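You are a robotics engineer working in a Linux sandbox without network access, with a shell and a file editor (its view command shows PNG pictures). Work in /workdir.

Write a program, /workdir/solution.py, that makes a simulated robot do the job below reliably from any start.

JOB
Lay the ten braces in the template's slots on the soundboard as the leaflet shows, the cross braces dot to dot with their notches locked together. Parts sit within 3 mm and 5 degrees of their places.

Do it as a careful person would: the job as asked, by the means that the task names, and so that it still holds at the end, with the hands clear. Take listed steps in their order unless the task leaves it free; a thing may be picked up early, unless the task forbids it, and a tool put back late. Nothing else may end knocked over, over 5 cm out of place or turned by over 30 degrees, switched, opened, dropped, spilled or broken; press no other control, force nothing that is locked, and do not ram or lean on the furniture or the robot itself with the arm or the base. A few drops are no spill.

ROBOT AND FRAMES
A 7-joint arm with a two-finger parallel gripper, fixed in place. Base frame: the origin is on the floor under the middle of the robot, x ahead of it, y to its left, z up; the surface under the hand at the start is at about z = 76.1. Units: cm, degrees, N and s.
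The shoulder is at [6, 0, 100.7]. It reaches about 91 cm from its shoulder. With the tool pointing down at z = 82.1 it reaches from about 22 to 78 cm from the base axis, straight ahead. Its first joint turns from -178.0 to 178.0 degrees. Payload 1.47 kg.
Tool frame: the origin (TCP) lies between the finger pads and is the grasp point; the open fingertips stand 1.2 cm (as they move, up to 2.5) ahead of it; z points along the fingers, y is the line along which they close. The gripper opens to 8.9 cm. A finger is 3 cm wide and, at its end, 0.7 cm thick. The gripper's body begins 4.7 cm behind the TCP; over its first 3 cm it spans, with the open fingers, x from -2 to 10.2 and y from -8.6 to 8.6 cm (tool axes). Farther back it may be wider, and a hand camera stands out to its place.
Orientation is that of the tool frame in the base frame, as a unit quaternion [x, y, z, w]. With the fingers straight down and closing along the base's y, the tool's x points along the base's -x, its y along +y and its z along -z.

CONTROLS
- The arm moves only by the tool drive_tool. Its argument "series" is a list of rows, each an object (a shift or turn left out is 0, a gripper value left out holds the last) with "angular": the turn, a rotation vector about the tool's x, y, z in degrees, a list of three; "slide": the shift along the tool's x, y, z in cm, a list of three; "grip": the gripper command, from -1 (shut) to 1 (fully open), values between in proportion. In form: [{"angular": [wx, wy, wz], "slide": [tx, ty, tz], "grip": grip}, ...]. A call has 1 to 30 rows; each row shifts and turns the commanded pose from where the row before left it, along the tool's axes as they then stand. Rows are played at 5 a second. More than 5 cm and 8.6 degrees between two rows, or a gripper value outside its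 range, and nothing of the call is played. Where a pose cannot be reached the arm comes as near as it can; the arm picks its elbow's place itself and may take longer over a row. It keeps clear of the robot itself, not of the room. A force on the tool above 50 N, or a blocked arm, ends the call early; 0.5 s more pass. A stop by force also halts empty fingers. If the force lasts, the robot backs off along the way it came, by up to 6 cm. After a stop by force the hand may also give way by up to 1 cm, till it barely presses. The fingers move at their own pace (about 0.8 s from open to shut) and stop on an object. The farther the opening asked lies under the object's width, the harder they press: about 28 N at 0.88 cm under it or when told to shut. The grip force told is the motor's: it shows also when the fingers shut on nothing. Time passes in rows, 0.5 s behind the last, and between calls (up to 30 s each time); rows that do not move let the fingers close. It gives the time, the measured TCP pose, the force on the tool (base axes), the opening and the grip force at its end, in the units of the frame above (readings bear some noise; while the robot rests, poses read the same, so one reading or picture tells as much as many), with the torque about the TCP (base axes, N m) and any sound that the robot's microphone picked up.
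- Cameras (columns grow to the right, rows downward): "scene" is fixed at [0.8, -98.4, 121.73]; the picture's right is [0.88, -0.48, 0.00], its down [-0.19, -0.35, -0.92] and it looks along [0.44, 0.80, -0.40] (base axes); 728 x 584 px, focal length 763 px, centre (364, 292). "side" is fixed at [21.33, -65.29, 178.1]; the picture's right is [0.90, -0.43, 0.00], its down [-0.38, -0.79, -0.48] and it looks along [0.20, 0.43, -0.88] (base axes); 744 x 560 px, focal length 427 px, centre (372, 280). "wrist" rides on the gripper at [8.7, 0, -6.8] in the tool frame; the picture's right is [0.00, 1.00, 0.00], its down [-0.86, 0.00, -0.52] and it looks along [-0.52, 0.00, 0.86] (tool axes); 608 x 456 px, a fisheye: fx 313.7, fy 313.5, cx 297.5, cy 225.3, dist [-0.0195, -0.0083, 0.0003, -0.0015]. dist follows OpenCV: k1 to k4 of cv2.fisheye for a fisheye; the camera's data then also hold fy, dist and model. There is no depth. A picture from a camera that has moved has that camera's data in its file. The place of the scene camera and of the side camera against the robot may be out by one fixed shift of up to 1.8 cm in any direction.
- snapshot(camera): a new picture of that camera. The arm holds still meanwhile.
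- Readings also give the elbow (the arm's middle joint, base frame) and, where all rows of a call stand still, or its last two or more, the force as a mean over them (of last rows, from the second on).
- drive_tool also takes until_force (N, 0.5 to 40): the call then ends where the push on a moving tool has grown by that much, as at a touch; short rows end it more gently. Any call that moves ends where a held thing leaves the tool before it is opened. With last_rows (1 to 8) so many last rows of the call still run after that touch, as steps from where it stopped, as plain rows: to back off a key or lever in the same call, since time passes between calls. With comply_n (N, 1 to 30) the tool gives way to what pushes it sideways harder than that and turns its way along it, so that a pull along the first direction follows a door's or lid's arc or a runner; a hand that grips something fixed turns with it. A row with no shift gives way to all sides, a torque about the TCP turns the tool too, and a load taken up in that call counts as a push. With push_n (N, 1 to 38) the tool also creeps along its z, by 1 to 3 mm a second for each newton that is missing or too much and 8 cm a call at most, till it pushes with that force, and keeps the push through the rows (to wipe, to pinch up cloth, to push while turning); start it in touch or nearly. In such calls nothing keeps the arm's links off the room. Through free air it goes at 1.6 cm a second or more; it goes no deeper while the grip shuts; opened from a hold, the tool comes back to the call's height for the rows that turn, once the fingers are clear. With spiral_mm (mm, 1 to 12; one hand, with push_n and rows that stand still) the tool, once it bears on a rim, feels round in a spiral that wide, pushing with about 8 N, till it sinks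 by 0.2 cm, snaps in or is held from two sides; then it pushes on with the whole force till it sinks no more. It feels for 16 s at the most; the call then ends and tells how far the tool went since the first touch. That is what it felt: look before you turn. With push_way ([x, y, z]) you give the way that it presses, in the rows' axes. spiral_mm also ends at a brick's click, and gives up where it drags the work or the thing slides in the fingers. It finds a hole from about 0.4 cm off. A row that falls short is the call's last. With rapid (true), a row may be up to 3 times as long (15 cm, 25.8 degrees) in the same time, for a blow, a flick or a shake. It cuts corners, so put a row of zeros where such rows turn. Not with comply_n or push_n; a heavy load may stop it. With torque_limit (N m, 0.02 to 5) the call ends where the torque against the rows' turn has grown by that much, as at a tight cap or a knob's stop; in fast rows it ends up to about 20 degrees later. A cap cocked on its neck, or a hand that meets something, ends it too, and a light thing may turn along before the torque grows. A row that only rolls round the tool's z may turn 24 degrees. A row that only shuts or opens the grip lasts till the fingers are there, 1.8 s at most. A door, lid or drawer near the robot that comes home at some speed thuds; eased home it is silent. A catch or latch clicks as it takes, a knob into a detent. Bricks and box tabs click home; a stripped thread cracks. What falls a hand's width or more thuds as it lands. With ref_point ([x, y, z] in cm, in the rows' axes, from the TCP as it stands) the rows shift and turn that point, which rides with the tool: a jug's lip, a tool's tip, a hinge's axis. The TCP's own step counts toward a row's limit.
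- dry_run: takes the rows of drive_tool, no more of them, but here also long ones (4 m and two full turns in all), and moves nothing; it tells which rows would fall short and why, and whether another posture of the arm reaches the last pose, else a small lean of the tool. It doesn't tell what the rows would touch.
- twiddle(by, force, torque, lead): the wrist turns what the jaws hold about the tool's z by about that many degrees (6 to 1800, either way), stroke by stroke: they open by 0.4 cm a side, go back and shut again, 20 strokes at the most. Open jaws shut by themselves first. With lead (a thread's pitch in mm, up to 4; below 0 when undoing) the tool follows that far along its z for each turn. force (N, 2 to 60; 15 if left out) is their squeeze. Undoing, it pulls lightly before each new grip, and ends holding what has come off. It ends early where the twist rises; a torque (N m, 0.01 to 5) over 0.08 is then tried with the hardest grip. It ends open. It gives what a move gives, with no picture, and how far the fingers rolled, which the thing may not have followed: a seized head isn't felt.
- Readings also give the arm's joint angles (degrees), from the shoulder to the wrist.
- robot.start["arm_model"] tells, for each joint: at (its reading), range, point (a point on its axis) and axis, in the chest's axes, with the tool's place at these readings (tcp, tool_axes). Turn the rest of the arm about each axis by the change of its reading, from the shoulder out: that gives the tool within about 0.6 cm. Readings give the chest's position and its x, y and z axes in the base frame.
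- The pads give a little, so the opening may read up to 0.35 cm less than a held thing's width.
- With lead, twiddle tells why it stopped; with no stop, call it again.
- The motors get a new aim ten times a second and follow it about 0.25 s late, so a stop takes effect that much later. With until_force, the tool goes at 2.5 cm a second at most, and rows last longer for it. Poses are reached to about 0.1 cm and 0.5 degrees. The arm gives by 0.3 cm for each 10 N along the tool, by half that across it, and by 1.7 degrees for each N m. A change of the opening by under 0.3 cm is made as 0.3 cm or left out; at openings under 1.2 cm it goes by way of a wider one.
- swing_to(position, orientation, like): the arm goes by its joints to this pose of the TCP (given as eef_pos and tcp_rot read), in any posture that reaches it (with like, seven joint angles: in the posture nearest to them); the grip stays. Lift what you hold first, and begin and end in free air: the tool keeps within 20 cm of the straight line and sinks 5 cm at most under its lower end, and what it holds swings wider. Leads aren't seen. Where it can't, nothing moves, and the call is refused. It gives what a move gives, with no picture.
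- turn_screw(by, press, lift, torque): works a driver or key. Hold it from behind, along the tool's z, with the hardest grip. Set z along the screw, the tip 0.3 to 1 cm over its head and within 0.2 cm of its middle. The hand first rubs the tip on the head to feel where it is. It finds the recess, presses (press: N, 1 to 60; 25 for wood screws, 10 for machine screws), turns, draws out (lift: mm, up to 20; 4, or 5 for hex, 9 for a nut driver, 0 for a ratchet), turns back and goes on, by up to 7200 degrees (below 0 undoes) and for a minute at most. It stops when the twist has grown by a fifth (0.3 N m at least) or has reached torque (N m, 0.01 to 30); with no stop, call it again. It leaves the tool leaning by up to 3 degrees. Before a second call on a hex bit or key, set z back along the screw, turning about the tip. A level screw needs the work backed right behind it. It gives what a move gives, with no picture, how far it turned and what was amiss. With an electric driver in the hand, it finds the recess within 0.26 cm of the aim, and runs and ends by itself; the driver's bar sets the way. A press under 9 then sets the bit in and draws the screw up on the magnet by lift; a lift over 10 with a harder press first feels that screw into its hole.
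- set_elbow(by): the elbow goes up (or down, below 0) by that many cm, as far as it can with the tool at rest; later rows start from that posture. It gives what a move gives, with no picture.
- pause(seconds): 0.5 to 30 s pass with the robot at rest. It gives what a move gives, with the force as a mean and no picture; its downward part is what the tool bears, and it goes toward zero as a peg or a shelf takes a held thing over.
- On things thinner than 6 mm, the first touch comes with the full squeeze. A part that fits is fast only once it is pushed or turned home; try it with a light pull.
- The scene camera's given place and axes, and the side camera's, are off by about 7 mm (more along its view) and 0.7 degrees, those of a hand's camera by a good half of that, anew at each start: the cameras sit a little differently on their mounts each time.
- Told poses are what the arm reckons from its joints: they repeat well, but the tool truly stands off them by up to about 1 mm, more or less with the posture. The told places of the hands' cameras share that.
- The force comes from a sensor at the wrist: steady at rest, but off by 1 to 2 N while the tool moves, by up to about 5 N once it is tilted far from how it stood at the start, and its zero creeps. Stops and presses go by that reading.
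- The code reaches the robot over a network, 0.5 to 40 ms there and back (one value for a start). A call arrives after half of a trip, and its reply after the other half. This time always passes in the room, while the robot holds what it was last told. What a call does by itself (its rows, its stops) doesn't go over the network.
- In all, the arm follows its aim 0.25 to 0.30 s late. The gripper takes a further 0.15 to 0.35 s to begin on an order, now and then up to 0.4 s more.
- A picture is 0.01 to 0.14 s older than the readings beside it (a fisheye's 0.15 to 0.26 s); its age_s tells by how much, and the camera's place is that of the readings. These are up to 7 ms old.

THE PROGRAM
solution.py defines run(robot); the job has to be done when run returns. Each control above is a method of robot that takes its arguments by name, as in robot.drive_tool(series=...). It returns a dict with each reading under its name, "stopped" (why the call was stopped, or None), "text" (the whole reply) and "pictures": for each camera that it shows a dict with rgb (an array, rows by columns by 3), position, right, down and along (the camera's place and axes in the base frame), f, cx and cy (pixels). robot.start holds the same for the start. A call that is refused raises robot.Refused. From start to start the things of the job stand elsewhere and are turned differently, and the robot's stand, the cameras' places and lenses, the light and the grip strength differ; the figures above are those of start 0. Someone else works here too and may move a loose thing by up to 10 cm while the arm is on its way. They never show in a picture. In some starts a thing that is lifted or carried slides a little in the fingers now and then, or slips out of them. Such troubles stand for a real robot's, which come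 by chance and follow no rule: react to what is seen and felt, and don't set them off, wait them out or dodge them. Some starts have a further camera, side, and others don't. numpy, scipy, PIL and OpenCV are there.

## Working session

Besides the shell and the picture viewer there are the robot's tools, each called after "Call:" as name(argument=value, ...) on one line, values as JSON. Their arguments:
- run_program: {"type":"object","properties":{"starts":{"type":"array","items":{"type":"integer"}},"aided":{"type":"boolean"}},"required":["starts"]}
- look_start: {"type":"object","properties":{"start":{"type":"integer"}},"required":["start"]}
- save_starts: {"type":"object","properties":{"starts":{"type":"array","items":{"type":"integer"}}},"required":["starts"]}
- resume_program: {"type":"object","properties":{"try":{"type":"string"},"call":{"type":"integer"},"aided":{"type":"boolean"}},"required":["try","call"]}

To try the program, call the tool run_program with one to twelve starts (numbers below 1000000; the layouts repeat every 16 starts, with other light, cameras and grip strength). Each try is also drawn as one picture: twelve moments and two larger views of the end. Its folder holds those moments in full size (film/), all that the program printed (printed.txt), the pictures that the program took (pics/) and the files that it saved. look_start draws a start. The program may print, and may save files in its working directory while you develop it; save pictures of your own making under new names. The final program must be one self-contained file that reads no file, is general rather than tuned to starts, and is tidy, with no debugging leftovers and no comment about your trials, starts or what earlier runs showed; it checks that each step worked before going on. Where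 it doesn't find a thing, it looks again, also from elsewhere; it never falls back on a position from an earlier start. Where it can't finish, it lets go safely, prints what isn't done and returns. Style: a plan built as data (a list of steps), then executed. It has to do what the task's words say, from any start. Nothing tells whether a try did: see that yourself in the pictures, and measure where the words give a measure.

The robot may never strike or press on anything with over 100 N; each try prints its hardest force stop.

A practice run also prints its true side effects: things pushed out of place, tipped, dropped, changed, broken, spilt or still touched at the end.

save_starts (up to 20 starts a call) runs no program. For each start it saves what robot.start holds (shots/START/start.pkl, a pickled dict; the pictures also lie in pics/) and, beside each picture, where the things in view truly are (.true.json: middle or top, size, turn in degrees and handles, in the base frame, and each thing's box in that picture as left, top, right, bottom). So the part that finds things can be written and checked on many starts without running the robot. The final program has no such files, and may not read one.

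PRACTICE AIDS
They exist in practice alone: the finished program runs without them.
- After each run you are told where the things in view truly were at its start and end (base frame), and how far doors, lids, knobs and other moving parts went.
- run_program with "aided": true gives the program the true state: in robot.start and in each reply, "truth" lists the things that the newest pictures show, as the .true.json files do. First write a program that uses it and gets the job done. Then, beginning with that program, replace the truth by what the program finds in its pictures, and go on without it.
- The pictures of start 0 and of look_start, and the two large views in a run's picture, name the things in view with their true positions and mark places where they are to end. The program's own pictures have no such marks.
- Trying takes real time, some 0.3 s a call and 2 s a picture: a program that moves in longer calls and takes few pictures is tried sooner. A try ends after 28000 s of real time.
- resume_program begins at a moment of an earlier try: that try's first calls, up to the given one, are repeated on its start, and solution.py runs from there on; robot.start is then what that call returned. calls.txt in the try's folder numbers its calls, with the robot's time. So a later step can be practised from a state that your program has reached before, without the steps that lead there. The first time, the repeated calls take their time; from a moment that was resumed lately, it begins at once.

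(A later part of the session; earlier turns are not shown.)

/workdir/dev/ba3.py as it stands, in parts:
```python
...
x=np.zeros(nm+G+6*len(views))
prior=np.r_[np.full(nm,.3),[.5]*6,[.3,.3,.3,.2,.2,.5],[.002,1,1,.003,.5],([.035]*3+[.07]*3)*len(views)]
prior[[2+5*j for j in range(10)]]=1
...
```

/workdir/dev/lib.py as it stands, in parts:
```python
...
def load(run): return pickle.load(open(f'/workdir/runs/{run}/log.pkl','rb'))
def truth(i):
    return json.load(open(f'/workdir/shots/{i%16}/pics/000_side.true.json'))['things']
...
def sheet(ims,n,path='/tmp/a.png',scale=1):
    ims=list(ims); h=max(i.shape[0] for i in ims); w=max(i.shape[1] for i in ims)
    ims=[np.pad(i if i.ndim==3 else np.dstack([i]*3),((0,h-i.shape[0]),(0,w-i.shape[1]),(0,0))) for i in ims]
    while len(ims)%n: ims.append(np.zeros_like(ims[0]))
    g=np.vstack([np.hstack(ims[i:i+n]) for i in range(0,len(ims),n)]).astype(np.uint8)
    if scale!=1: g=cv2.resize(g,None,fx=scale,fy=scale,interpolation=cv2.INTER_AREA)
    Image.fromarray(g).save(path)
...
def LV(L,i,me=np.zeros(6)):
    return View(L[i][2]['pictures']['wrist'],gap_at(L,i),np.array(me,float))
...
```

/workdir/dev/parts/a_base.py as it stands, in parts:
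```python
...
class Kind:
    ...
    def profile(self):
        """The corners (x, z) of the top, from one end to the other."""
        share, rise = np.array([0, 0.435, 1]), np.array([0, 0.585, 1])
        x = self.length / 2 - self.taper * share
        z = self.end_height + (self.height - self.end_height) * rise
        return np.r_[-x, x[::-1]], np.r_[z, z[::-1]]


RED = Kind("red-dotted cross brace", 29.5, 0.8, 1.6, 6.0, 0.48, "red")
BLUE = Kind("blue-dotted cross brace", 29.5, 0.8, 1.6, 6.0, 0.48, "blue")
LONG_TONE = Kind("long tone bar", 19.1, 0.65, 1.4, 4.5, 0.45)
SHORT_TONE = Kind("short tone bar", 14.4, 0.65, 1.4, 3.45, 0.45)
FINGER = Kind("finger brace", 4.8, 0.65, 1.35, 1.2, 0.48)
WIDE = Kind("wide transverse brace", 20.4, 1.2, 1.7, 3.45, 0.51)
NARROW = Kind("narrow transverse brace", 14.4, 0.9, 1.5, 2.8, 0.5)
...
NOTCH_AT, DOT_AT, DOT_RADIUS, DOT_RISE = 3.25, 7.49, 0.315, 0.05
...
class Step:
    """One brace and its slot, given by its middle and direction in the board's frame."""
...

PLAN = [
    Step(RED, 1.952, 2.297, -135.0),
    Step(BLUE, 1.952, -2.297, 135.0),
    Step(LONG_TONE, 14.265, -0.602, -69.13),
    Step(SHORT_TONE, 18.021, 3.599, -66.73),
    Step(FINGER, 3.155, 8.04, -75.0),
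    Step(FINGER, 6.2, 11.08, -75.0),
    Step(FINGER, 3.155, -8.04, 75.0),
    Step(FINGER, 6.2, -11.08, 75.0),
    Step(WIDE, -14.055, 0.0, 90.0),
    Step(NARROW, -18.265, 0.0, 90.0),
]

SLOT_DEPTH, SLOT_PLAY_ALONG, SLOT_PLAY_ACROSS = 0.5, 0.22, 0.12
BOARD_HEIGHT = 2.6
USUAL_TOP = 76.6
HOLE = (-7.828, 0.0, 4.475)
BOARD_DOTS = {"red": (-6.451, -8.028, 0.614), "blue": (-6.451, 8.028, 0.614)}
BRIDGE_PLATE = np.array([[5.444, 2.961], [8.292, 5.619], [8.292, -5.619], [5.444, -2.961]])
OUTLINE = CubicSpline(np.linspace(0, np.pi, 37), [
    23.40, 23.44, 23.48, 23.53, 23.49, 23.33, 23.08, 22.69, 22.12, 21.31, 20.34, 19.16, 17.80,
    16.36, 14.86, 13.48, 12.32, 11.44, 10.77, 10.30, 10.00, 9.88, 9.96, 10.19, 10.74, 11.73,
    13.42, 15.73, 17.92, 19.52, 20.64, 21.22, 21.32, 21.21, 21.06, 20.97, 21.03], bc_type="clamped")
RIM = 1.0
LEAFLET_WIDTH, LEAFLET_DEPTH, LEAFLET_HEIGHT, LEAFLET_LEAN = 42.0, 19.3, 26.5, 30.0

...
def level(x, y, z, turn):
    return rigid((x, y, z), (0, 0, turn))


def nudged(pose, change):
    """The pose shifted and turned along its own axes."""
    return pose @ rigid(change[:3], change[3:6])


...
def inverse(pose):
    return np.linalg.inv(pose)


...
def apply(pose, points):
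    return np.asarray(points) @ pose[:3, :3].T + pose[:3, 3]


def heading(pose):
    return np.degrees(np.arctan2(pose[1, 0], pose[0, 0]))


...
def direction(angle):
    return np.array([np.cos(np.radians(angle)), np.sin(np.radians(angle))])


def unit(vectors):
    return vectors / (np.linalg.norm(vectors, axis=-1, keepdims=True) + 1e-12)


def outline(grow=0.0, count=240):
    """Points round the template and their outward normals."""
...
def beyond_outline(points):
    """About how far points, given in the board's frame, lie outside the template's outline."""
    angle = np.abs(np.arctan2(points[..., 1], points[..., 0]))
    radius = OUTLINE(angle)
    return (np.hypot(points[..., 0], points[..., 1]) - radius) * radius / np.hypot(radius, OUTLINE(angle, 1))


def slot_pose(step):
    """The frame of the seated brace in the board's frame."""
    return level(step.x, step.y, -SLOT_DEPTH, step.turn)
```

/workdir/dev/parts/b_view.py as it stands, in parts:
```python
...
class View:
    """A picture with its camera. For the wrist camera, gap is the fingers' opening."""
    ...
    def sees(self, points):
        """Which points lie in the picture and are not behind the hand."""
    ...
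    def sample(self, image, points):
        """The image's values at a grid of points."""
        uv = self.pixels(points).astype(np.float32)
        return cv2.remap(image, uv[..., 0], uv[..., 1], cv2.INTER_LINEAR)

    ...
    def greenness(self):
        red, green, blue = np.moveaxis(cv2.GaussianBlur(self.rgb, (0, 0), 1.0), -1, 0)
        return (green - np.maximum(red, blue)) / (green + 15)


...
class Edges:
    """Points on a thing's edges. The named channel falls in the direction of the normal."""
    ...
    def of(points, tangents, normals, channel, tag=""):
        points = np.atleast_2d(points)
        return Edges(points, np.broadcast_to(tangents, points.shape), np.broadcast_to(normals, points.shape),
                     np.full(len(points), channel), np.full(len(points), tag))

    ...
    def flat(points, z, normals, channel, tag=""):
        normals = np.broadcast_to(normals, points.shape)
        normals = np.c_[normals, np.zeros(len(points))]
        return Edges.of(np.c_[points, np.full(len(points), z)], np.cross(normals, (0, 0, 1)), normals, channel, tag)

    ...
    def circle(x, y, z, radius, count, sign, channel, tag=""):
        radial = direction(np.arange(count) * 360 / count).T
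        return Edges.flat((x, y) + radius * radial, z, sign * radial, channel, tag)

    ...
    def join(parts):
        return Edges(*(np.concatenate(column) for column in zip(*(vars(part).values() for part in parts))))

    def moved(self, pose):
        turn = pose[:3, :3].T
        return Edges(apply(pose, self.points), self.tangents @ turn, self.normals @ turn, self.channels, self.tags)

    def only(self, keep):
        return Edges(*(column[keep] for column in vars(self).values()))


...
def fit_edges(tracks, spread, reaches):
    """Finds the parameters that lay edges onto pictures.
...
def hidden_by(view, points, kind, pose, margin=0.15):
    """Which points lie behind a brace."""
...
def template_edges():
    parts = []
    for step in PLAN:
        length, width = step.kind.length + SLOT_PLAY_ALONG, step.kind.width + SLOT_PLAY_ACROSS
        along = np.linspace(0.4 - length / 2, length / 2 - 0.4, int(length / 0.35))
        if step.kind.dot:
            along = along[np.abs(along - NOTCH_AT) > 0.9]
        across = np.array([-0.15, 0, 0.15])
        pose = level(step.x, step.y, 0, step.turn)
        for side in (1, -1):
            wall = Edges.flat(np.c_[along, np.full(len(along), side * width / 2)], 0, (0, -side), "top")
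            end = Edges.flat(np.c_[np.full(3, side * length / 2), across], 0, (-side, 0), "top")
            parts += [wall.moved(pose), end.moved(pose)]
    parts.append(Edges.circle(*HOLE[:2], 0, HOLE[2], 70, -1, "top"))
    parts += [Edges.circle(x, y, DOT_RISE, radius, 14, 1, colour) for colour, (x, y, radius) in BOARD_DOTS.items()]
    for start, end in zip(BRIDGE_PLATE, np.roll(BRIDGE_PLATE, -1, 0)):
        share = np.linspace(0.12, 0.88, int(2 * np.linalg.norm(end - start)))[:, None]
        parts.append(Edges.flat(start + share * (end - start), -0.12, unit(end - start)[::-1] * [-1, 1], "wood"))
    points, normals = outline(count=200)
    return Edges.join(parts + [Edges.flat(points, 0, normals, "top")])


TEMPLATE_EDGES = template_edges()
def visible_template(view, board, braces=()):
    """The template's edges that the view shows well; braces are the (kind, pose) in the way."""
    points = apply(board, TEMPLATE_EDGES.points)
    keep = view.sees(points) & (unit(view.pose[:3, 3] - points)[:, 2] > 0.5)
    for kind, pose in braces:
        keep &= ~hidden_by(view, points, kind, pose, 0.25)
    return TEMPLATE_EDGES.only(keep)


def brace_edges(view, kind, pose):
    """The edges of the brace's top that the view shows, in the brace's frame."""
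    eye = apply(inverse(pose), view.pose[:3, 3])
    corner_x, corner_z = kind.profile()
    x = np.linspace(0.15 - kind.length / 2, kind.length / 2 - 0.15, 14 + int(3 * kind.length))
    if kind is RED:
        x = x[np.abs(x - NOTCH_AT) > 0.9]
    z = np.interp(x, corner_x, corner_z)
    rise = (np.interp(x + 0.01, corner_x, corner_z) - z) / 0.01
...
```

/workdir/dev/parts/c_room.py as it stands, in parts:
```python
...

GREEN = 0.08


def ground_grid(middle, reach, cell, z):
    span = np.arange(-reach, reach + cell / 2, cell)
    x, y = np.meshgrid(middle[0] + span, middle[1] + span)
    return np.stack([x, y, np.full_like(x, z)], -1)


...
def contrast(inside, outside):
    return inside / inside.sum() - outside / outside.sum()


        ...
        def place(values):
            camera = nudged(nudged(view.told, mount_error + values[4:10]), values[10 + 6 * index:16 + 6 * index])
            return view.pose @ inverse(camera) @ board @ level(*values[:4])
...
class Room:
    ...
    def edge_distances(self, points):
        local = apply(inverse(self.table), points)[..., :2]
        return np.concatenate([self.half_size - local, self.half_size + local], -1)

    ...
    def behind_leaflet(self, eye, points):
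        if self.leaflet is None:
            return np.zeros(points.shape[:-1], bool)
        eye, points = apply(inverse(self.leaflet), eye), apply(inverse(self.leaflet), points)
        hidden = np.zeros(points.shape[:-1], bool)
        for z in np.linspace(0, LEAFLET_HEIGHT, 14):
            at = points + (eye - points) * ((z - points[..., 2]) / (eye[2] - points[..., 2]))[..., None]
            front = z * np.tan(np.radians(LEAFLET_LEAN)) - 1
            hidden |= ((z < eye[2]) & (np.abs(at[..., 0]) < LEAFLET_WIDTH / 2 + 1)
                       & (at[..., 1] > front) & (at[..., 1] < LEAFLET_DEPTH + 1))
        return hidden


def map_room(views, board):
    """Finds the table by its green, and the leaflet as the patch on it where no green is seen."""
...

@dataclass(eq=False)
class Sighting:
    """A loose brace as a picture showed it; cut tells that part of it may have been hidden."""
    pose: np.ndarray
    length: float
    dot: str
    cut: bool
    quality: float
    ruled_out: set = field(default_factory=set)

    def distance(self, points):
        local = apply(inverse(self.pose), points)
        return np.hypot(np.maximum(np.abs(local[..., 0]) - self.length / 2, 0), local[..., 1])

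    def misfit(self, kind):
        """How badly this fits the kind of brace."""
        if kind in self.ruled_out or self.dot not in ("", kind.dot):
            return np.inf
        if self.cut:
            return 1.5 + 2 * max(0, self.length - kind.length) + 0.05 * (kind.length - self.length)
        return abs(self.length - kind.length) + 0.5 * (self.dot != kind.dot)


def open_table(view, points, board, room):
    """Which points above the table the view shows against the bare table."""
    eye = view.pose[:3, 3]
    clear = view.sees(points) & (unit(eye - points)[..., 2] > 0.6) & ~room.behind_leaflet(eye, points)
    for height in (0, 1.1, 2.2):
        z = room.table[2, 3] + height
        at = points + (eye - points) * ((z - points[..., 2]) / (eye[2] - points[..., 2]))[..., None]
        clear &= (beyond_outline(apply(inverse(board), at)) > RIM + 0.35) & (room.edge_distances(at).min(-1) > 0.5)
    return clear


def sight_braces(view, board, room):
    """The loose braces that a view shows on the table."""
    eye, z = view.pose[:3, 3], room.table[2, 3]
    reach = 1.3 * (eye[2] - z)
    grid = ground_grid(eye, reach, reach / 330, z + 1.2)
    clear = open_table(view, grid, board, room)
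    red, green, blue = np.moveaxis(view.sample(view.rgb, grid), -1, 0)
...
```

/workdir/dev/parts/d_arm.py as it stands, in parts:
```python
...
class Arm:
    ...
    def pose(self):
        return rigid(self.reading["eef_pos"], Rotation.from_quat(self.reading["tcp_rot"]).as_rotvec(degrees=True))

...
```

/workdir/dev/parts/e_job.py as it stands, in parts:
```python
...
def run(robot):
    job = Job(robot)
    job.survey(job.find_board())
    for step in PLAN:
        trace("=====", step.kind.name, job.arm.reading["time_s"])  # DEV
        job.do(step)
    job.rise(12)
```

```bash
cd /workdir; sed -i 's/\[.002,1,1,.003,.5\]/[.00001,.01,.01,.00001,.5]/' dev/ba3.py; python3 dev/ba3.py | tail -32 | grep -v '^ \[ *-\?0\.0'; cat > /tmp/t.py <<'E'
exec(open('/workdir/dev/lib.py').read())
L=load('010_start0')
me=[-0.341,-0.202,0.628,0.016,0.027,-0.29]
B=level(41.541,-6.193,76.49,90.02)
print(L[0][2]['arm_model']['range'])
# radial profiles: where the green starts, as a function of the viewing angle
p,n=outline(count=120); rows=[]
for i,(nm,k,r) in enumerate(L):
    if nm!='snapshot' or i>200: continue
    v=LV(L,i,me); d=np.arange(-1,8,.03)
    g=apply(B,np.concatenate([p[:,None]+d[None,:,None]*n[:,None],np.zeros((120,len(d),1))],-1))
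    gr=v.sample(v.greenness(),g); ok=v.sees(g).all(1)
    for j in np.where(ok)[0]:
        a=np.argmax(gr[j]>0.12)
        if a==0 or np.linalg.norm(g[j,a]-v.pose[:3,3])>28: continue
        ray=g[j,a]-v.pose[:3,3]; t=(ray@(B[:3,:2]@n[j]))/-ray[2]
        rows.append((t,d[a]))
rows=np.array(rows)
for t in np.arange(-1.2,1.3,.15):
    m=np.abs(rows[:,0]-t)<.075
    if m.sum()>3: print('%.2f'%t,m.sum(),np.percentile(rows[m,1],[20,50,80]))
E
python3 /tmp/t.py
```

```text
3 0.252552241059685
2 0.2427461894752539
2 0.2339926546505267
2 0.2311345060390873
[[   1.944    2.315 -135.      29.716    0.904]
 [   1.939   -2.283  135.005   29.712    0.898]
 [  14.263   -0.585  -69.101   19.244    0.73 ]
 [  18.016    3.618  -66.671   14.575    0.722]
 [   3.149    8.047  -75.054    4.979    0.73 ]
 [   6.198   11.086  -75.118    4.981    0.721]
 [   3.145   -8.02    74.924    4.993    0.739]
 [   6.189  -11.058   74.941    4.992    0.748]
 [ -14.074    0.015   89.984   20.606    1.284]
 [ -18.274    0.017   90.013   14.59     0.975]]
[[-0.008  0.018 -0.    -0.004 -0.016]
[0.01  0.007 0.115 0.017 0.006]
[23.43, 23.46, 23.52, 23.54, 23.5, 23.35, 23.08, 22.7, 22.13, 21.35, 20.39, 19.23, 17.89, 16.44, 14.97, 13.56, 12.4, 11.51, 10.82, 10.35, 10.06, 9.92, 9.96, 10.21, 10.75, 11.74, 13.43, 15.74, 17.94, 19.57, 20.7, 21.27, 21.37, 21.26, 21.14, 21.06, 21.05]
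[0.031 0.018 0.039 0.014 0.01  0.015 0.002 0.012 0.012 0.04  0.045 0.065 0.087 0.078 0.105 0.083 0.084 0.068 0.053 0.053 0.058 0.041 0.002 0.016 0.013 0.014 0.011 0.011 0.016 0.053 0.063 0.046 0.052
 0.054 0.077 0.093 0.019]
[-7.828  0.     4.484 -6.466 -8.015  0.615 -6.47   8.043  0.615]
[-0.024  0.011  0.001  0.037  0.021  0.006  0.018 -0.013 -0.018  0.04   0.03  -0.016 -0.     0.    -0.    -0.    -0.177]
-0.002614913249167547 -0.0036723148273632485
[0.015 0.016 0.032 0.041 0.052 0.029]
[[-175.0, 175.0], [-116.0, 118.0], [-175.0, 175.0], [-3.0, 181.0], [-175.0, 175.0], [-95.0, 178.0], [-175.0, 175.0]]
-1.20 7 [4.52 4.67 4.79]
-1.05 5 [4.124 4.16  4.25 ]
-0.90 16 [3.83 3.98 4.01]
-0.75 7 [3.482 3.68  4.034]
-0.60 17 [3.05  3.14  3.254]
-0.45 76 [2.69 2.78 2.93]
-0.30 89 [2.42 2.57 2.66]
-0.15 31 [2.03 2.12 2.21]
-0.00 41 [1.7  1.82 1.94]
0.15 56 [1.58 1.61 1.64]
0.30 9 [1.526 1.55  1.55 ]
0.75 8 [1.22  1.22  1.238]
0.90 26 [1.07 1.13 1.16]
1.05 31 [1.01 1.04 1.07]
1.20 39 [0.92 0.95 0.98]
```

```bash
cd /workdir; python3 - <<'E'
import re
p='dev/parts/a_base.py'; s=open(p).read()
s=s.replace('"long tone bar", 19.1,','"long tone bar", 19.05,')
a=s.index('PLAN = ['); b=s.index('LEAFLET_WIDTH,')
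s=s[:a]+'''PLAN = [
    Step(RED, 1.942, 2.299, -135.0),
    Step(BLUE, 1.942, -2.299, 135.0),
    Step(LONG_TONE, 14.263, -0.600, -69.10),
    Step(SHORT_TONE, 18.016, 3.603, -66.68),
    Step(FINGER, 3.147, 8.034, -75.0),
    Step(FINGER, 6.194, 11.072, -75.0),
    Step(FINGER, 3.147, -8.034, 75.0),
    Step(FINGER, 6.194, -11.072, 75.0),
    Step(WIDE, -14.074, 0.0, 90.0),
    Step(NARROW, -18.274, 0.0, 90.0),
]

SLOT_DEPTH, SLOT_PLAY_ALONG, SLOT_PLAY_ACROSS = 0.5, 0.21, 0.11
BOARD_HEIGHT, USUAL_TOP = 2.6, 76.6
SOUNDBOARD_RIM, BASE_RIM = 1.0, 1.8
HOLE = (-7.828, 0.0, 4.484)
BOARD_DOTS = {"red": (-6.468, -8.029, 0.615), "blue": (-6.468, 8.029, 0.615)}
BRIDGE_PLATE = np.array([[5.444, 2.961], [8.292, 5.619], [8.292, -5.619], [5.444, -2.961]])
OUTLINE = CubicSpline(np.linspace(0, np.pi, 37), [
    23.43, 23.46, 23.52, 23.54, 23.50, 23.35, 23.08, 22.70, 22.13, 21.35, 20.39, 19.23, 17.89,
    16.44, 14.97, 13.56, 12.40, 11.51, 10.82, 10.35, 10.06, 9.92, 9.96, 10.21, 10.75, 11.74,
    13.43, 15.74, 17.94, 19.57, 20.70, 21.27, 21.37, 21.26, 21.14, 21.06, 21.05], bc_type="clamped")
'''+s[b:]
open(p,'w').write(s)
E
grep -n "RIM" dev/parts/*.py | grep -v a_base; cat > /tmp/t.py <<'E'
exec(open('/workdir/dev/lib.py').read())
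L=load('010_start0')
me=[-0.341,-0.202,0.628,0.016,0.027,-0.29]
ims=[]
for i in (214,217,222,225,244,298):
    print(L[i][0])
    if L[i][0]!='snapshot': continue
    v=LV(L,i,me); ims.append(cv2.resize(np.clip(v.rgb[170:400,275:345]*1.5,0,255).astype(np.uint8),None,fx=4,fy=4,interpolation=cv2.INTER_CUBIC))
sheet(ims,6)
E
python3 /tmp/t.py
```

```text
dev/parts/c_room.py:45:        return (contrast(out < RIM, (out > RIM + 0.5) & (out < RIM + 3)),
dev/parts/c_room.py:46:                contrast((out > 0) & (out < RIM), dark) + 0.5 * contrast(hole, dark))
dev/parts/c_room.py:119:    on_board = beyond_outline(apply(inverse(board), grid)) < RIM + 1
dev/parts/c_room.py:172:        clear &= (beyond_outline(apply(inverse(board), at)) > RIM + 0.35) & (room.edge_distances(at).min(-1) > 0.5)
dev/parts/e_job.py:252:            rooms.append(beyond_outline(apply(inverse(self.board), points)).min() - RIM)
dev/parts/e_job.py:367:                    or beyond_outline(apply(inverse(self.board), points)).min() < RIM + 3
snapshot
snapshot
snapshot
snapshot
snapshot
snapshot
```

View /tmp/a.png

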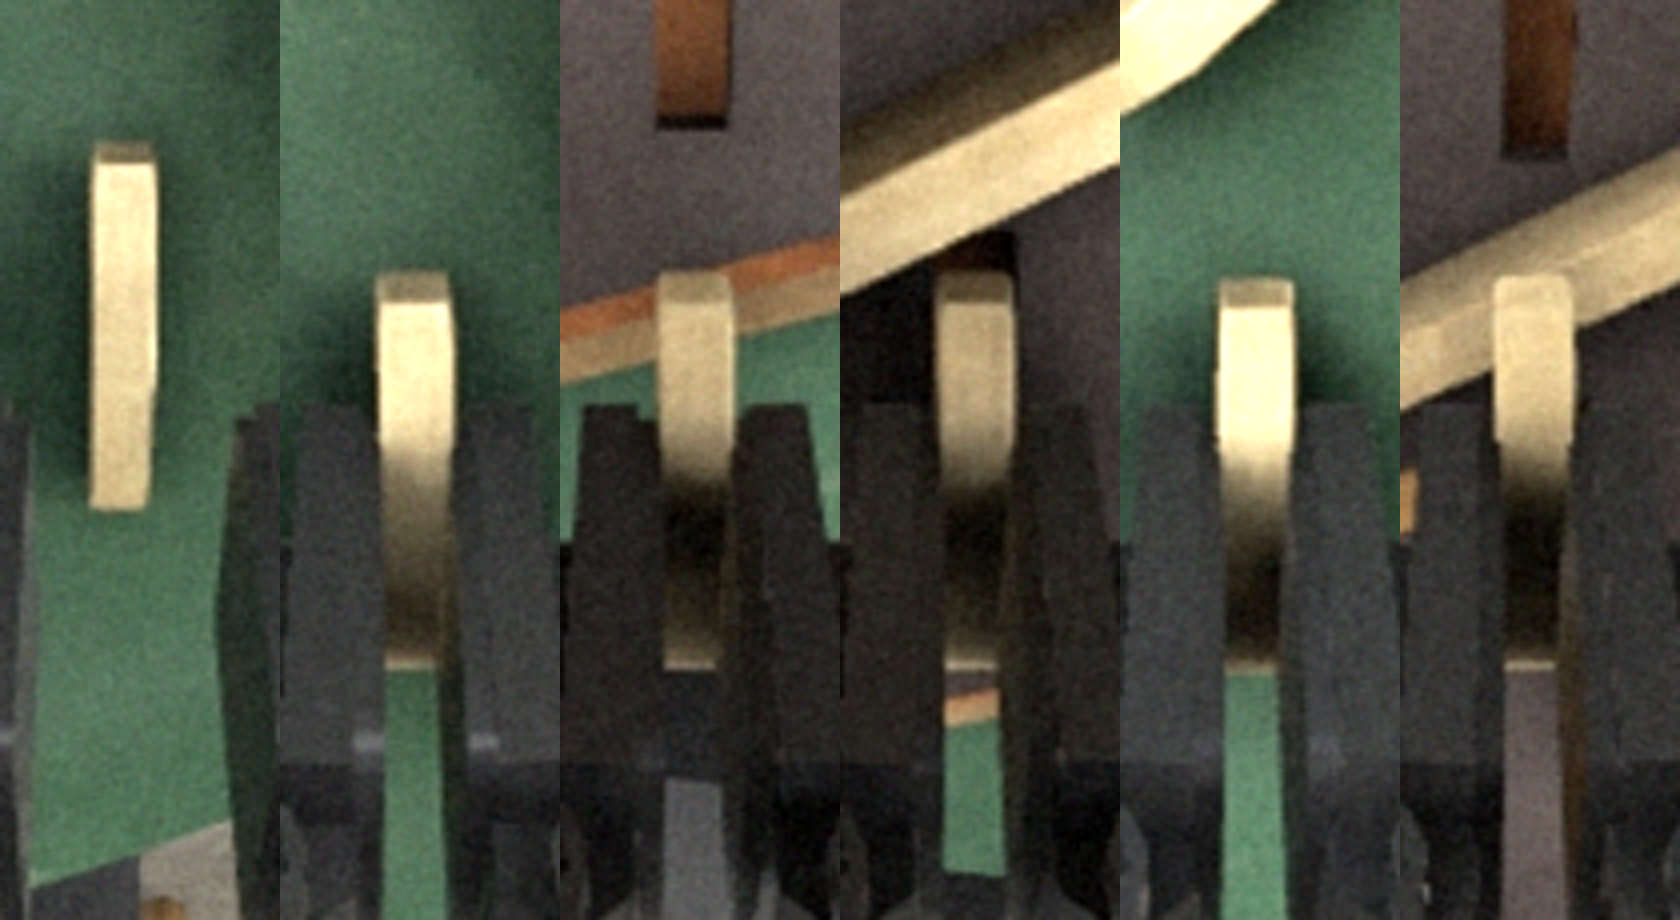

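```bash
cd /workdir; python3 - <<'E'
p='dev/parts/c_room.py'; s=open(p).read()
s=s.replace('''        return (contrast(out < RIM, (out > RIM + 0.5) & (out < RIM + 3)),
                contrast((out > 0) & (out < RIM), dark) + 0.5 * contrast(hole, dark))''','''        return (contrast(out < SOUNDBOARD_RIM, (out > BASE_RIM) & (out < BASE_RIM + 2.5)),
                contrast((out > 0) & (out < SOUNDBOARD_RIM), dark) + 0.5 * contrast(hole, dark))''')
s=s.replace("grid)) < RIM + 1\n","grid)) < BASE_RIM + 0.5\n")
a=s.index('@dataclass(eq=False)\nclass Sighting')
s=s[:a]+'''@dataclass(eq=False)
class Sighting:
    """A loose brace as a picture from eye showed it; cut tells that part of it may have been hidden."""
    pose: np.ndarray
    length: float
    dot: str = ""
    cut: bool = False
    on_board: bool = False
    eye: np.ndarray = None
    quality: float = 1.0
    looked_at: bool = False
    ruled_out: set = field(default_factory=set)

    def line(self, count=2, share=1.0):
        """Points along the brace, at the height at which it was sighted."""
        return apply(self.pose, np.outer(np.linspace(-share, share, count), (self.length / 2, 0, 0)) + (0, 0, SIGHT_HEIGHT))

    def distance(self, points):
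        local = apply(inverse(self.pose), points)
        return np.hypot(np.maximum(np.abs(local[..., 0]) - self.length / 2, 0), local[..., 1])

    def overlaps(self, other, within):
        return min(self.distance(other.line(3, 0.6)).max(), other.distance(self.line(3, 0.6)).max()) < within

    def misfit(self, kind):
        """How badly this fits the kind of brace."""
        if kind in self.ruled_out or self.dot not in ("", kind.dot):
            return np.inf
        if self.cut:
            return 1.5 + 2 * max(0, self.length - kind.length - 0.5) + 0.05 * (kind.length - self.length)
        return abs(self.length - kind.length) + 0.5 * (self.dot != kind.dot)


def ray_at(eye, points, z):
    """Where the lines of sight to the points pass the height z."""
    return points + (eye - points) * ((z - points[..., 2]) / (eye[2] - points[..., 2]))[..., None]


def backdrops(view, points, board, room, seated):
    """Which points the view shows against the bare table, and which against the bare template."""
    eye, to_board = view.pose[:3, 3], inverse(board)
    visible = view.sees(points) & (unit(eye - points)[..., 2] > 0.6) & ~room.behind_leaflet(eye, points)
    table = visible.copy()
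    for height in (0, 1, 2):
        at = ray_at(eye, points, room.table[2, 3] + height)
        table &= (beyond_outline(apply(to_board, at)) > BASE_RIM + 0.4) & (room.edge_distances(at).min(-1) > 0.5)
    at = ray_at(eye, points, board[2, 3])
    local = apply(to_board, at)
    x, y = local[..., 0], np.abs(local[..., 1])
    (near, narrow), (far, wide) = BRIDGE_PLATE[:2]
    plate = (x > near - 0.3) & (x < far + 0.3) & (y < np.interp(x, (near, far), (narrow, wide)) + 0.45)
    template = visible & (beyond_outline(local) < -0.3) & (np.hypot(x - HOLE[0], y) > HOLE[2] + 0.3) & ~plate
    for kind, pose in seated:
        template[template] = ~hidden_by(view, at[template], kind, pose, 0.3)
    return table, template


def strips(grid, mask, clear):
    """Splits a mask into straight strips, which may run on through places that are not clear.

    Gives the ends of each, its cells, and whether it ends at such a place.
    """
    cell, left = grid[0, 1, 0] - grid[0, 0, 0], mask.copy()
    while True:
        count, labels, sizes, _ = cv2.connectedComponentsWithStats(left.astype(np.uint8))
        if count < 2 or sizes[1:, 4].max() * cell ** 2 < 0.9:
            return
        blob = labels == 1 + np.argmax(sizes[1:, 4])
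        points = grid[blob][:, :2]
        if np.linalg.eigvalsh(np.cov(points.T))[0] > 0.5:
            across = points @ direction(np.arange(0, 180, 2))
            votes = [np.convolve(np.bincount(((row - row.min()) / 0.2).astype(int), minlength=9), np.bartlett(9), "same")
                     for row in across.T]
            best = int(np.argmax([row.max() for row in votes]))
            points = points[np.abs(across[:, best] - across[:, best].min() - 0.2 * np.argmax(votes[best]) - 0.1) < 1]
        axis = np.linalg.eigh(np.cov(points.T))[1][:, 1]
        frame = level(*points.mean(0), grid[0, 0, 2], np.degrees(np.arctan2(axis[1], axis[0])))
        along, across, _ = np.moveaxis(apply(inverse(frame), grid), -1, 0)
        band = np.abs(across) < 1.1
        hidden = np.sort(along[~clear & (np.abs(across) < 0.45)])
        wood = np.sort(along[mask & band])
        breaks = [k for k in np.nonzero(np.diff(wood) > 0.7)[0]
                  if wood[k + 1] - wood[k] > 10
                  or np.diff(np.r_[wood[k], hidden[(hidden > wood[k]) & (hidden < wood[k + 1])], wood[k + 1]]).max() > 0.7]
        runs = np.split(wood, np.array(breaks, int) + 1)
        first, last = max(runs, key=lambda run: np.sum(blob & band & (along >= run[0]) & (along <= run[-1])))[[0, -1]]
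        cells = mask & band & (along >= first) & (along <= last)
        cut = any(np.any(np.abs(hidden - end) < 0.5) for end in (first, last))
        if last - first > 1.5 and np.sum(cells & left) > 0.5 * np.sum(cells):
            yield apply(frame, [(first, 0, 0), (last, 0, 0)]), cells, cut
        left &= ~((np.abs(across) < 1.5) & (along > first - 0.5) & (along < last + 0.5))


def sight_braces(view, board, room, seated=None):
    """The loose braces that a view shows on the table; if the seated ones are given, also on the board."""
    eye, z = view.pose[:3, 3], room.table[2, 3]
    reach = 1.3 * (eye[2] - z)
    grid = ground_grid(eye, reach, reach / 300, z + SIGHT_HEIGHT)
    table, template = backdrops(view, grid, board, room, seated or [])
    red, green, blue = np.moveaxis(view.sample(cv2.GaussianBlur(view.rgb, (0, 0), 0.6), grid), -1, 0)

    def level_around(plain):
        plain = plain.astype(np.float32)
        return cv2.blur(green * plain, (61, 61)) / (cv2.blur(plain, (61, 61)) + 1e-4)

    light = level_around(table & (view.sample(view.greenness(), grid) > GREEN))
    dots = {"red": table & (red > 1.6 * green + 10), "blue": table & (blue > 1.15 * np.maximum(red, green) + 10)}
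    mask = table & (red > 0.95 * green) & (red > 1.12 * blue) & (red > 1.05 * light) | dots["red"] | dots["blue"]
    template &= seated is not None
    if template.any():
        warm = red > 1.15 * np.median(red[template] / (blue[template] + 1)) * blue
        mask |= template & warm & (green > 1.35 * level_around(template & ~warm))
    sightings = []
    for ends, cells, cut in strips(grid, mask, table | template):
        on_board = bool(np.sum(cells & template) > 0.05 * np.sum(cells))
        dot = next((name for name, spot in dots.items() if np.sum(spot & cells) > 2), "")
        if dot and (grid[dots[dot] & cells].mean(0) - ends.mean(0)) @ (ends[1] - ends[0]) < 0:
            ends = ends[::-1]
        if on_board:
            ends = ray_at(eye, ends, board[2, 3] + SIGHT_HEIGHT)
        middle, span = ends.mean(0) - (0, 0, SIGHT_HEIGHT), ends[1] - ends[0]
        quality = (eye[2] - z) / np.linalg.norm(eye - middle) ** 2 * (0.1 if cut else 1)
        sightings.append(Sighting(level(*middle, np.degrees(np.arctan2(span[1], span[0]))), np.linalg.norm(span),
                                  dot, cut, on_board, eye, quality))
    return sightings


def triangulated(first, second):
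    """The ends of a brace that was sighted from two sides."""
    start, end = second.line()
    normal = np.cross(start - second.eye, end - second.eye)
    rays = first.line() - first.eye
    return first.eye + rays * ((second.eye - first.eye) @ normal / (rays @ normal))[:, None]


def shares_of(edges, miss):
    """For each sort of edge, the share of its points that fit."""
    return {str(tag): float(np.mean(miss[edges.tags == tag] < 1)) for tag in set(edges.tags)}


def fit_brace(view, kind, pose, spread, reaches):
    """Refines a brace's pose; also gives, for each sort of edge in view, the share that fits."""
    for stage in (reaches[:-1], reaches[-1:]):
        edges = brace_edges(view, kind, pose)
        if np.sum(edges.tags == "side") < 8:
            return pose, {"side": 0.0}
        change, miss = fit_edges([(view, edges, lambda values, start=pose: nudged(start, values))], spread, stage)
        pose = nudged(pose, change)
    return pose, shares_of(edges, miss)


'''
s=s.replace('''            at = points + (eye - points) * ((z - points[..., 2]) / (eye[2] - points[..., 2]))[..., None]
            front''','''            at = ray_at(eye, points, z)
            front''')
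s=s.replace("GREEN = 0.08\n","GREEN = 0.08\nSIGHT_HEIGHT = 1.1\n")
open(p,'w').write(s)

p='dev/parts/b_view.py'; s=open(p).read()
s=s.replace('''    parts.append(Edges.circle(*HOLE[:2], 0, HOLE[2], 70, -1, "top"))''','''    parts.append(Edges.circle(*HOLE[:2], 0, HOLE[2], 70, -1, "top", "rim"))''')
s=s.replace('''Edges.flat(points, 0, normals, "top")])''','''Edges.flat(points, 0, normals, "top", "rim")])''')
s=s.replace('''    points = apply(board, TEMPLATE_EDGES.points)
    keep = view.sees(points) & (unit(view.pose[:3, 3] - points)[:, 2] > 0.5)
    for kind, pose in braces:
        keep &= ~hidden_by(view, points, kind, pose, 0.25)''','''    edges = TEMPLATE_EDGES.moved(board)
    to_eye = unit(view.pose[:3, 3] - edges.points)
    wall_shows = (edges.tags == "rim") & (np.sum(to_eye * edges.normals, 1) > 0.05)
    keep = view.sees(edges.points) & (to_eye[:, 2] > 0.5) & ~wall_shows
    for kind, pose in braces:
        keep &= ~hidden_by(view, edges.points, kind, pose, 0.25)''')
s=s.replace('''across = np.array([-0.15, 0, 0.15])''','''across = np.linspace(-0.2, 0.2, 5)''').replace("np.full(3, side * length / 2)","np.full(5, side * length / 2)")
a=s.index('def brace_edges')
s=s[:a]+'''def lying_edges(kind, pose):
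    """The outline of the upper side of a brace that lies on the other one."""
    x, z = kind.profile()
    corners = np.c_[np.r_[x[0], x, x[-1]], np.full(8, np.sign(pose[2, 1]) * kind.width / 2), np.r_[0, z, 0]]
    parts = []
    for index, (start, end) in enumerate(zip(corners, np.roll(corners, -1, 0))):
        share = np.linspace(0.15, 0.85, 4 + int(2 * np.linalg.norm(end - start)))[:, None]
        tag = {0: "back", 6: "front", 3: "side", 7: "side"}.get(index, "taper")
        along = unit(end - start)
        parts.append(Edges.of(start + share * (end - start), along, np.cross(along, (0, 1, 0)), "wood", tag))
    return parts


def standing_edges(kind, eye):
    """The outline of a standing brace's top, as seen from the eye."""
    corner_x, corner_z = kind.profile()
    x = np.linspace(0.12 - kind.length / 2, kind.length / 2 - 0.12, 26 + int(2.5 * kind.length))
    if kind is RED:
        x = x[np.abs(x - NOTCH_AT) > 0.9]
    z = np.interp(x, corner_x, corner_z)
    rise = (np.interp(x + 0.01, corner_x, corner_z) - z) / 0.01
    facing = ((eye[2] - z) - rise * (eye[0] - x)) / np.hypot(eye[2] - z, eye[0] - x) > 0.12
    x, z, tangents = x[facing], z[facing], unit(np.c_[np.ones_like(rise), 0 * rise, rise])[facing]
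    parts = [Edges.of(np.c_[x, np.full(len(x), side * kind.width / 2), z], tangents, (0, side, 0), "wood", "side")
             for side in (1, -1)]
    across = np.linspace(-0.28, 0.28, 5) * kind.width

    def crosswise(at, height, side, tag):
        outward = np.array([eye[2] - height, 0, at - eye[0]]) * side
        return Edges.of(np.c_[np.full(5, at), across, np.full(5, height)], (0, 1, 0), unit(outward), "wood", tag)

    for side, tag in ((1, "front"), (-1, "back")):
        corner = np.argmax(side * (corner_x - eye[0]) / (eye[2] - corner_z))
        parts.append(crosswise(corner_x[corner] + 0.02 * side, corner_z[corner], side, tag))
        if side * eye[0] - kind.length / 2 > 0.3 * eye[2]:
            parts.append(crosswise(side * kind.length / 2, 0, side, "foot"))
    if kind.dot:
        parts.append(Edges.circle(DOT_AT, 0, kind.height + DOT_RISE, DOT_RADIUS, 16, 1, kind.dot, "dot"))
    return parts


def brace_edges(view, kind, pose):
    """The edges of the brace's upper face that the view shows, in the brace's frame."""
    eye = apply(inverse(pose), view.pose[:3, 3])
    edges = Edges.join(lying_edges(kind, pose) if abs(pose[2, 1]) > 0.7 else standing_edges(kind, eye))
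    return edges.only(view.sees(apply(pose, edges.points)))


'''
open(p,'w').write(s)
E
cat > /tmp/t.py <<'E'
exec(open('/workdir/dev/lib.py').read())
L=load('010_start0')
me=[-0.341,-0.202,0.628,0.016,0.027,-0.29]
B=level(41.541,-6.193,76.49,90.02)
idx=[i for i,l in enumerate(L) if l[0]=='snapshot']
vs=[View(L[0][2]['pictures']['wrist'],8.88,np.array(me))]+[LV(L,i,me) for i in idx[:7]]
R=map_room(vs,B)
def show(ss): return " ".join(f"({s.pose[0, 3]:.1f},{s.pose[1, 3]:.1f},{heading(s.pose):.0f} L{s.length:.1f}{s.dot[:1]}{'c' * s.cut}{'B'*s.on_board})" for s in ss)
for v in vs:
    t=time.time(); print(show(sight_braces(v,B,R)),'|',show([s for s in sight_braces(v,B,R,[]) if s.on_board]),round(time.time()-t,2))
for i in (89,93,97,105,109,131,139,143):
    v=LV(L,i,me); print(i,show(sight_braces(v,B,R,[(RED,B@slot_pose(PLAN[0]))])))
print([(t['name'],t.get('middle')) for t in truth(0)])
E
python3 /tmp/t.py
```

```text
(46.0,28.6,172 L29.1) (37.7,21.9,-170 L29.2) (35.1,-35.9,173 L20.1) (57.4,-46.9,-171 L14.4) (70.7,-34.3,-159 L14.1c) (41.7,39.9,57 L7.9c) (40.7,-56.7,55 L5.0) (25.8,-41.3,143 L4.8) (30.3,-30.3,143 L4.8) (39.9,-50.5,94 L4.9) |  1.23
(46.2,29.0,172 L29.1) (43.7,23.1,9 L17.5bc) (35.2,-36.1,174 L20.3) (57.5,-46.8,-170 L14.2) (69.1,-34.8,-157 L10.2c) (25.8,-41.5,145 L4.7) (39.9,-50.4,95 L4.9c) (40.8,38.3,59 L3.7c) (30.7,-30.9,152 L3.8c) |  1.05
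(40.4,22.1,11 L24.4bc) (36.7,-36.3,175 L17.8c) (51.5,27.6,176 L12.4c) (30.4,-30.6,147 L4.8) |  1.11
(35.0,-36.3,173 L20.2) (30.1,-30.4,142 L4.8) |  1.05
(42.3,22.8,8 L20.1bc) |  1.09
(51.2,28.4,171 L19.6c) (43.2,42.1,55 L11.5c) (71.1,-33.8,-154 L14.3) (57.6,-46.8,-170 L14.2) (41.2,-36.7,-179 L8.6c) (49.2,24.0,-176 L6.6c) (39.8,-50.5,92 L4.8) (41.5,-55.5,60 L2.6c) |  1.27
(38.0,22.1,11 L29.4b) (46.1,29.2,-7 L29.3r) (45.4,45.5,54 L18.9) |  1.15
(35.4,-35.7,173 L20.4) (70.7,-33.8,-155 L14.5) (57.5,-46.7,-170 L14.2) (40.0,-50.9,94 L4.9) (30.6,-30.6,144 L4.9) (26.1,-41.5,145 L4.9) (40.5,-56.8,50 L4.8) (46.7,-66.6,180 L50.1c) |  1.14
89 (35.4,-35.7,173 L19.9) (40.6,-56.6,53 L4.9) (40.0,-50.6,93 L4.9) (31.6,-31.3,147 L2.9c) (27.7,-42.5,-178 L2.0c)
93 (52.4,4.8,52 L6.3cB)
97 
105 (47.5,31.9,-138 L16.2c)
109 
131 (33.3,-35.4,174 L16.1c) (30.5,-30.5,144 L4.8) (26.0,-41.5,146 L4.8c) (34.6,-15.0,55 L2.0cB)
139 (35.4,-35.7,173 L19.9) (40.6,-56.6,53 L4.8) (40.0,-50.6,93 L4.8) (31.6,-31.3,146 L2.8c) (27.8,-42.5,-177 L1.8c)
143 (40.3,-7.9,45 L19.5cB)
[('red-dotted cross brace', None), ('blue-dotted cross brace', None), ('long tone bar', None), ('short tone bar', None), ('wide transverse brace', None), ('narrow transverse brace', None), ('finger brace', None), ('finger brace', None), ('finger brace', None), ('finger brace', None), ('leaflet', None)]
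```

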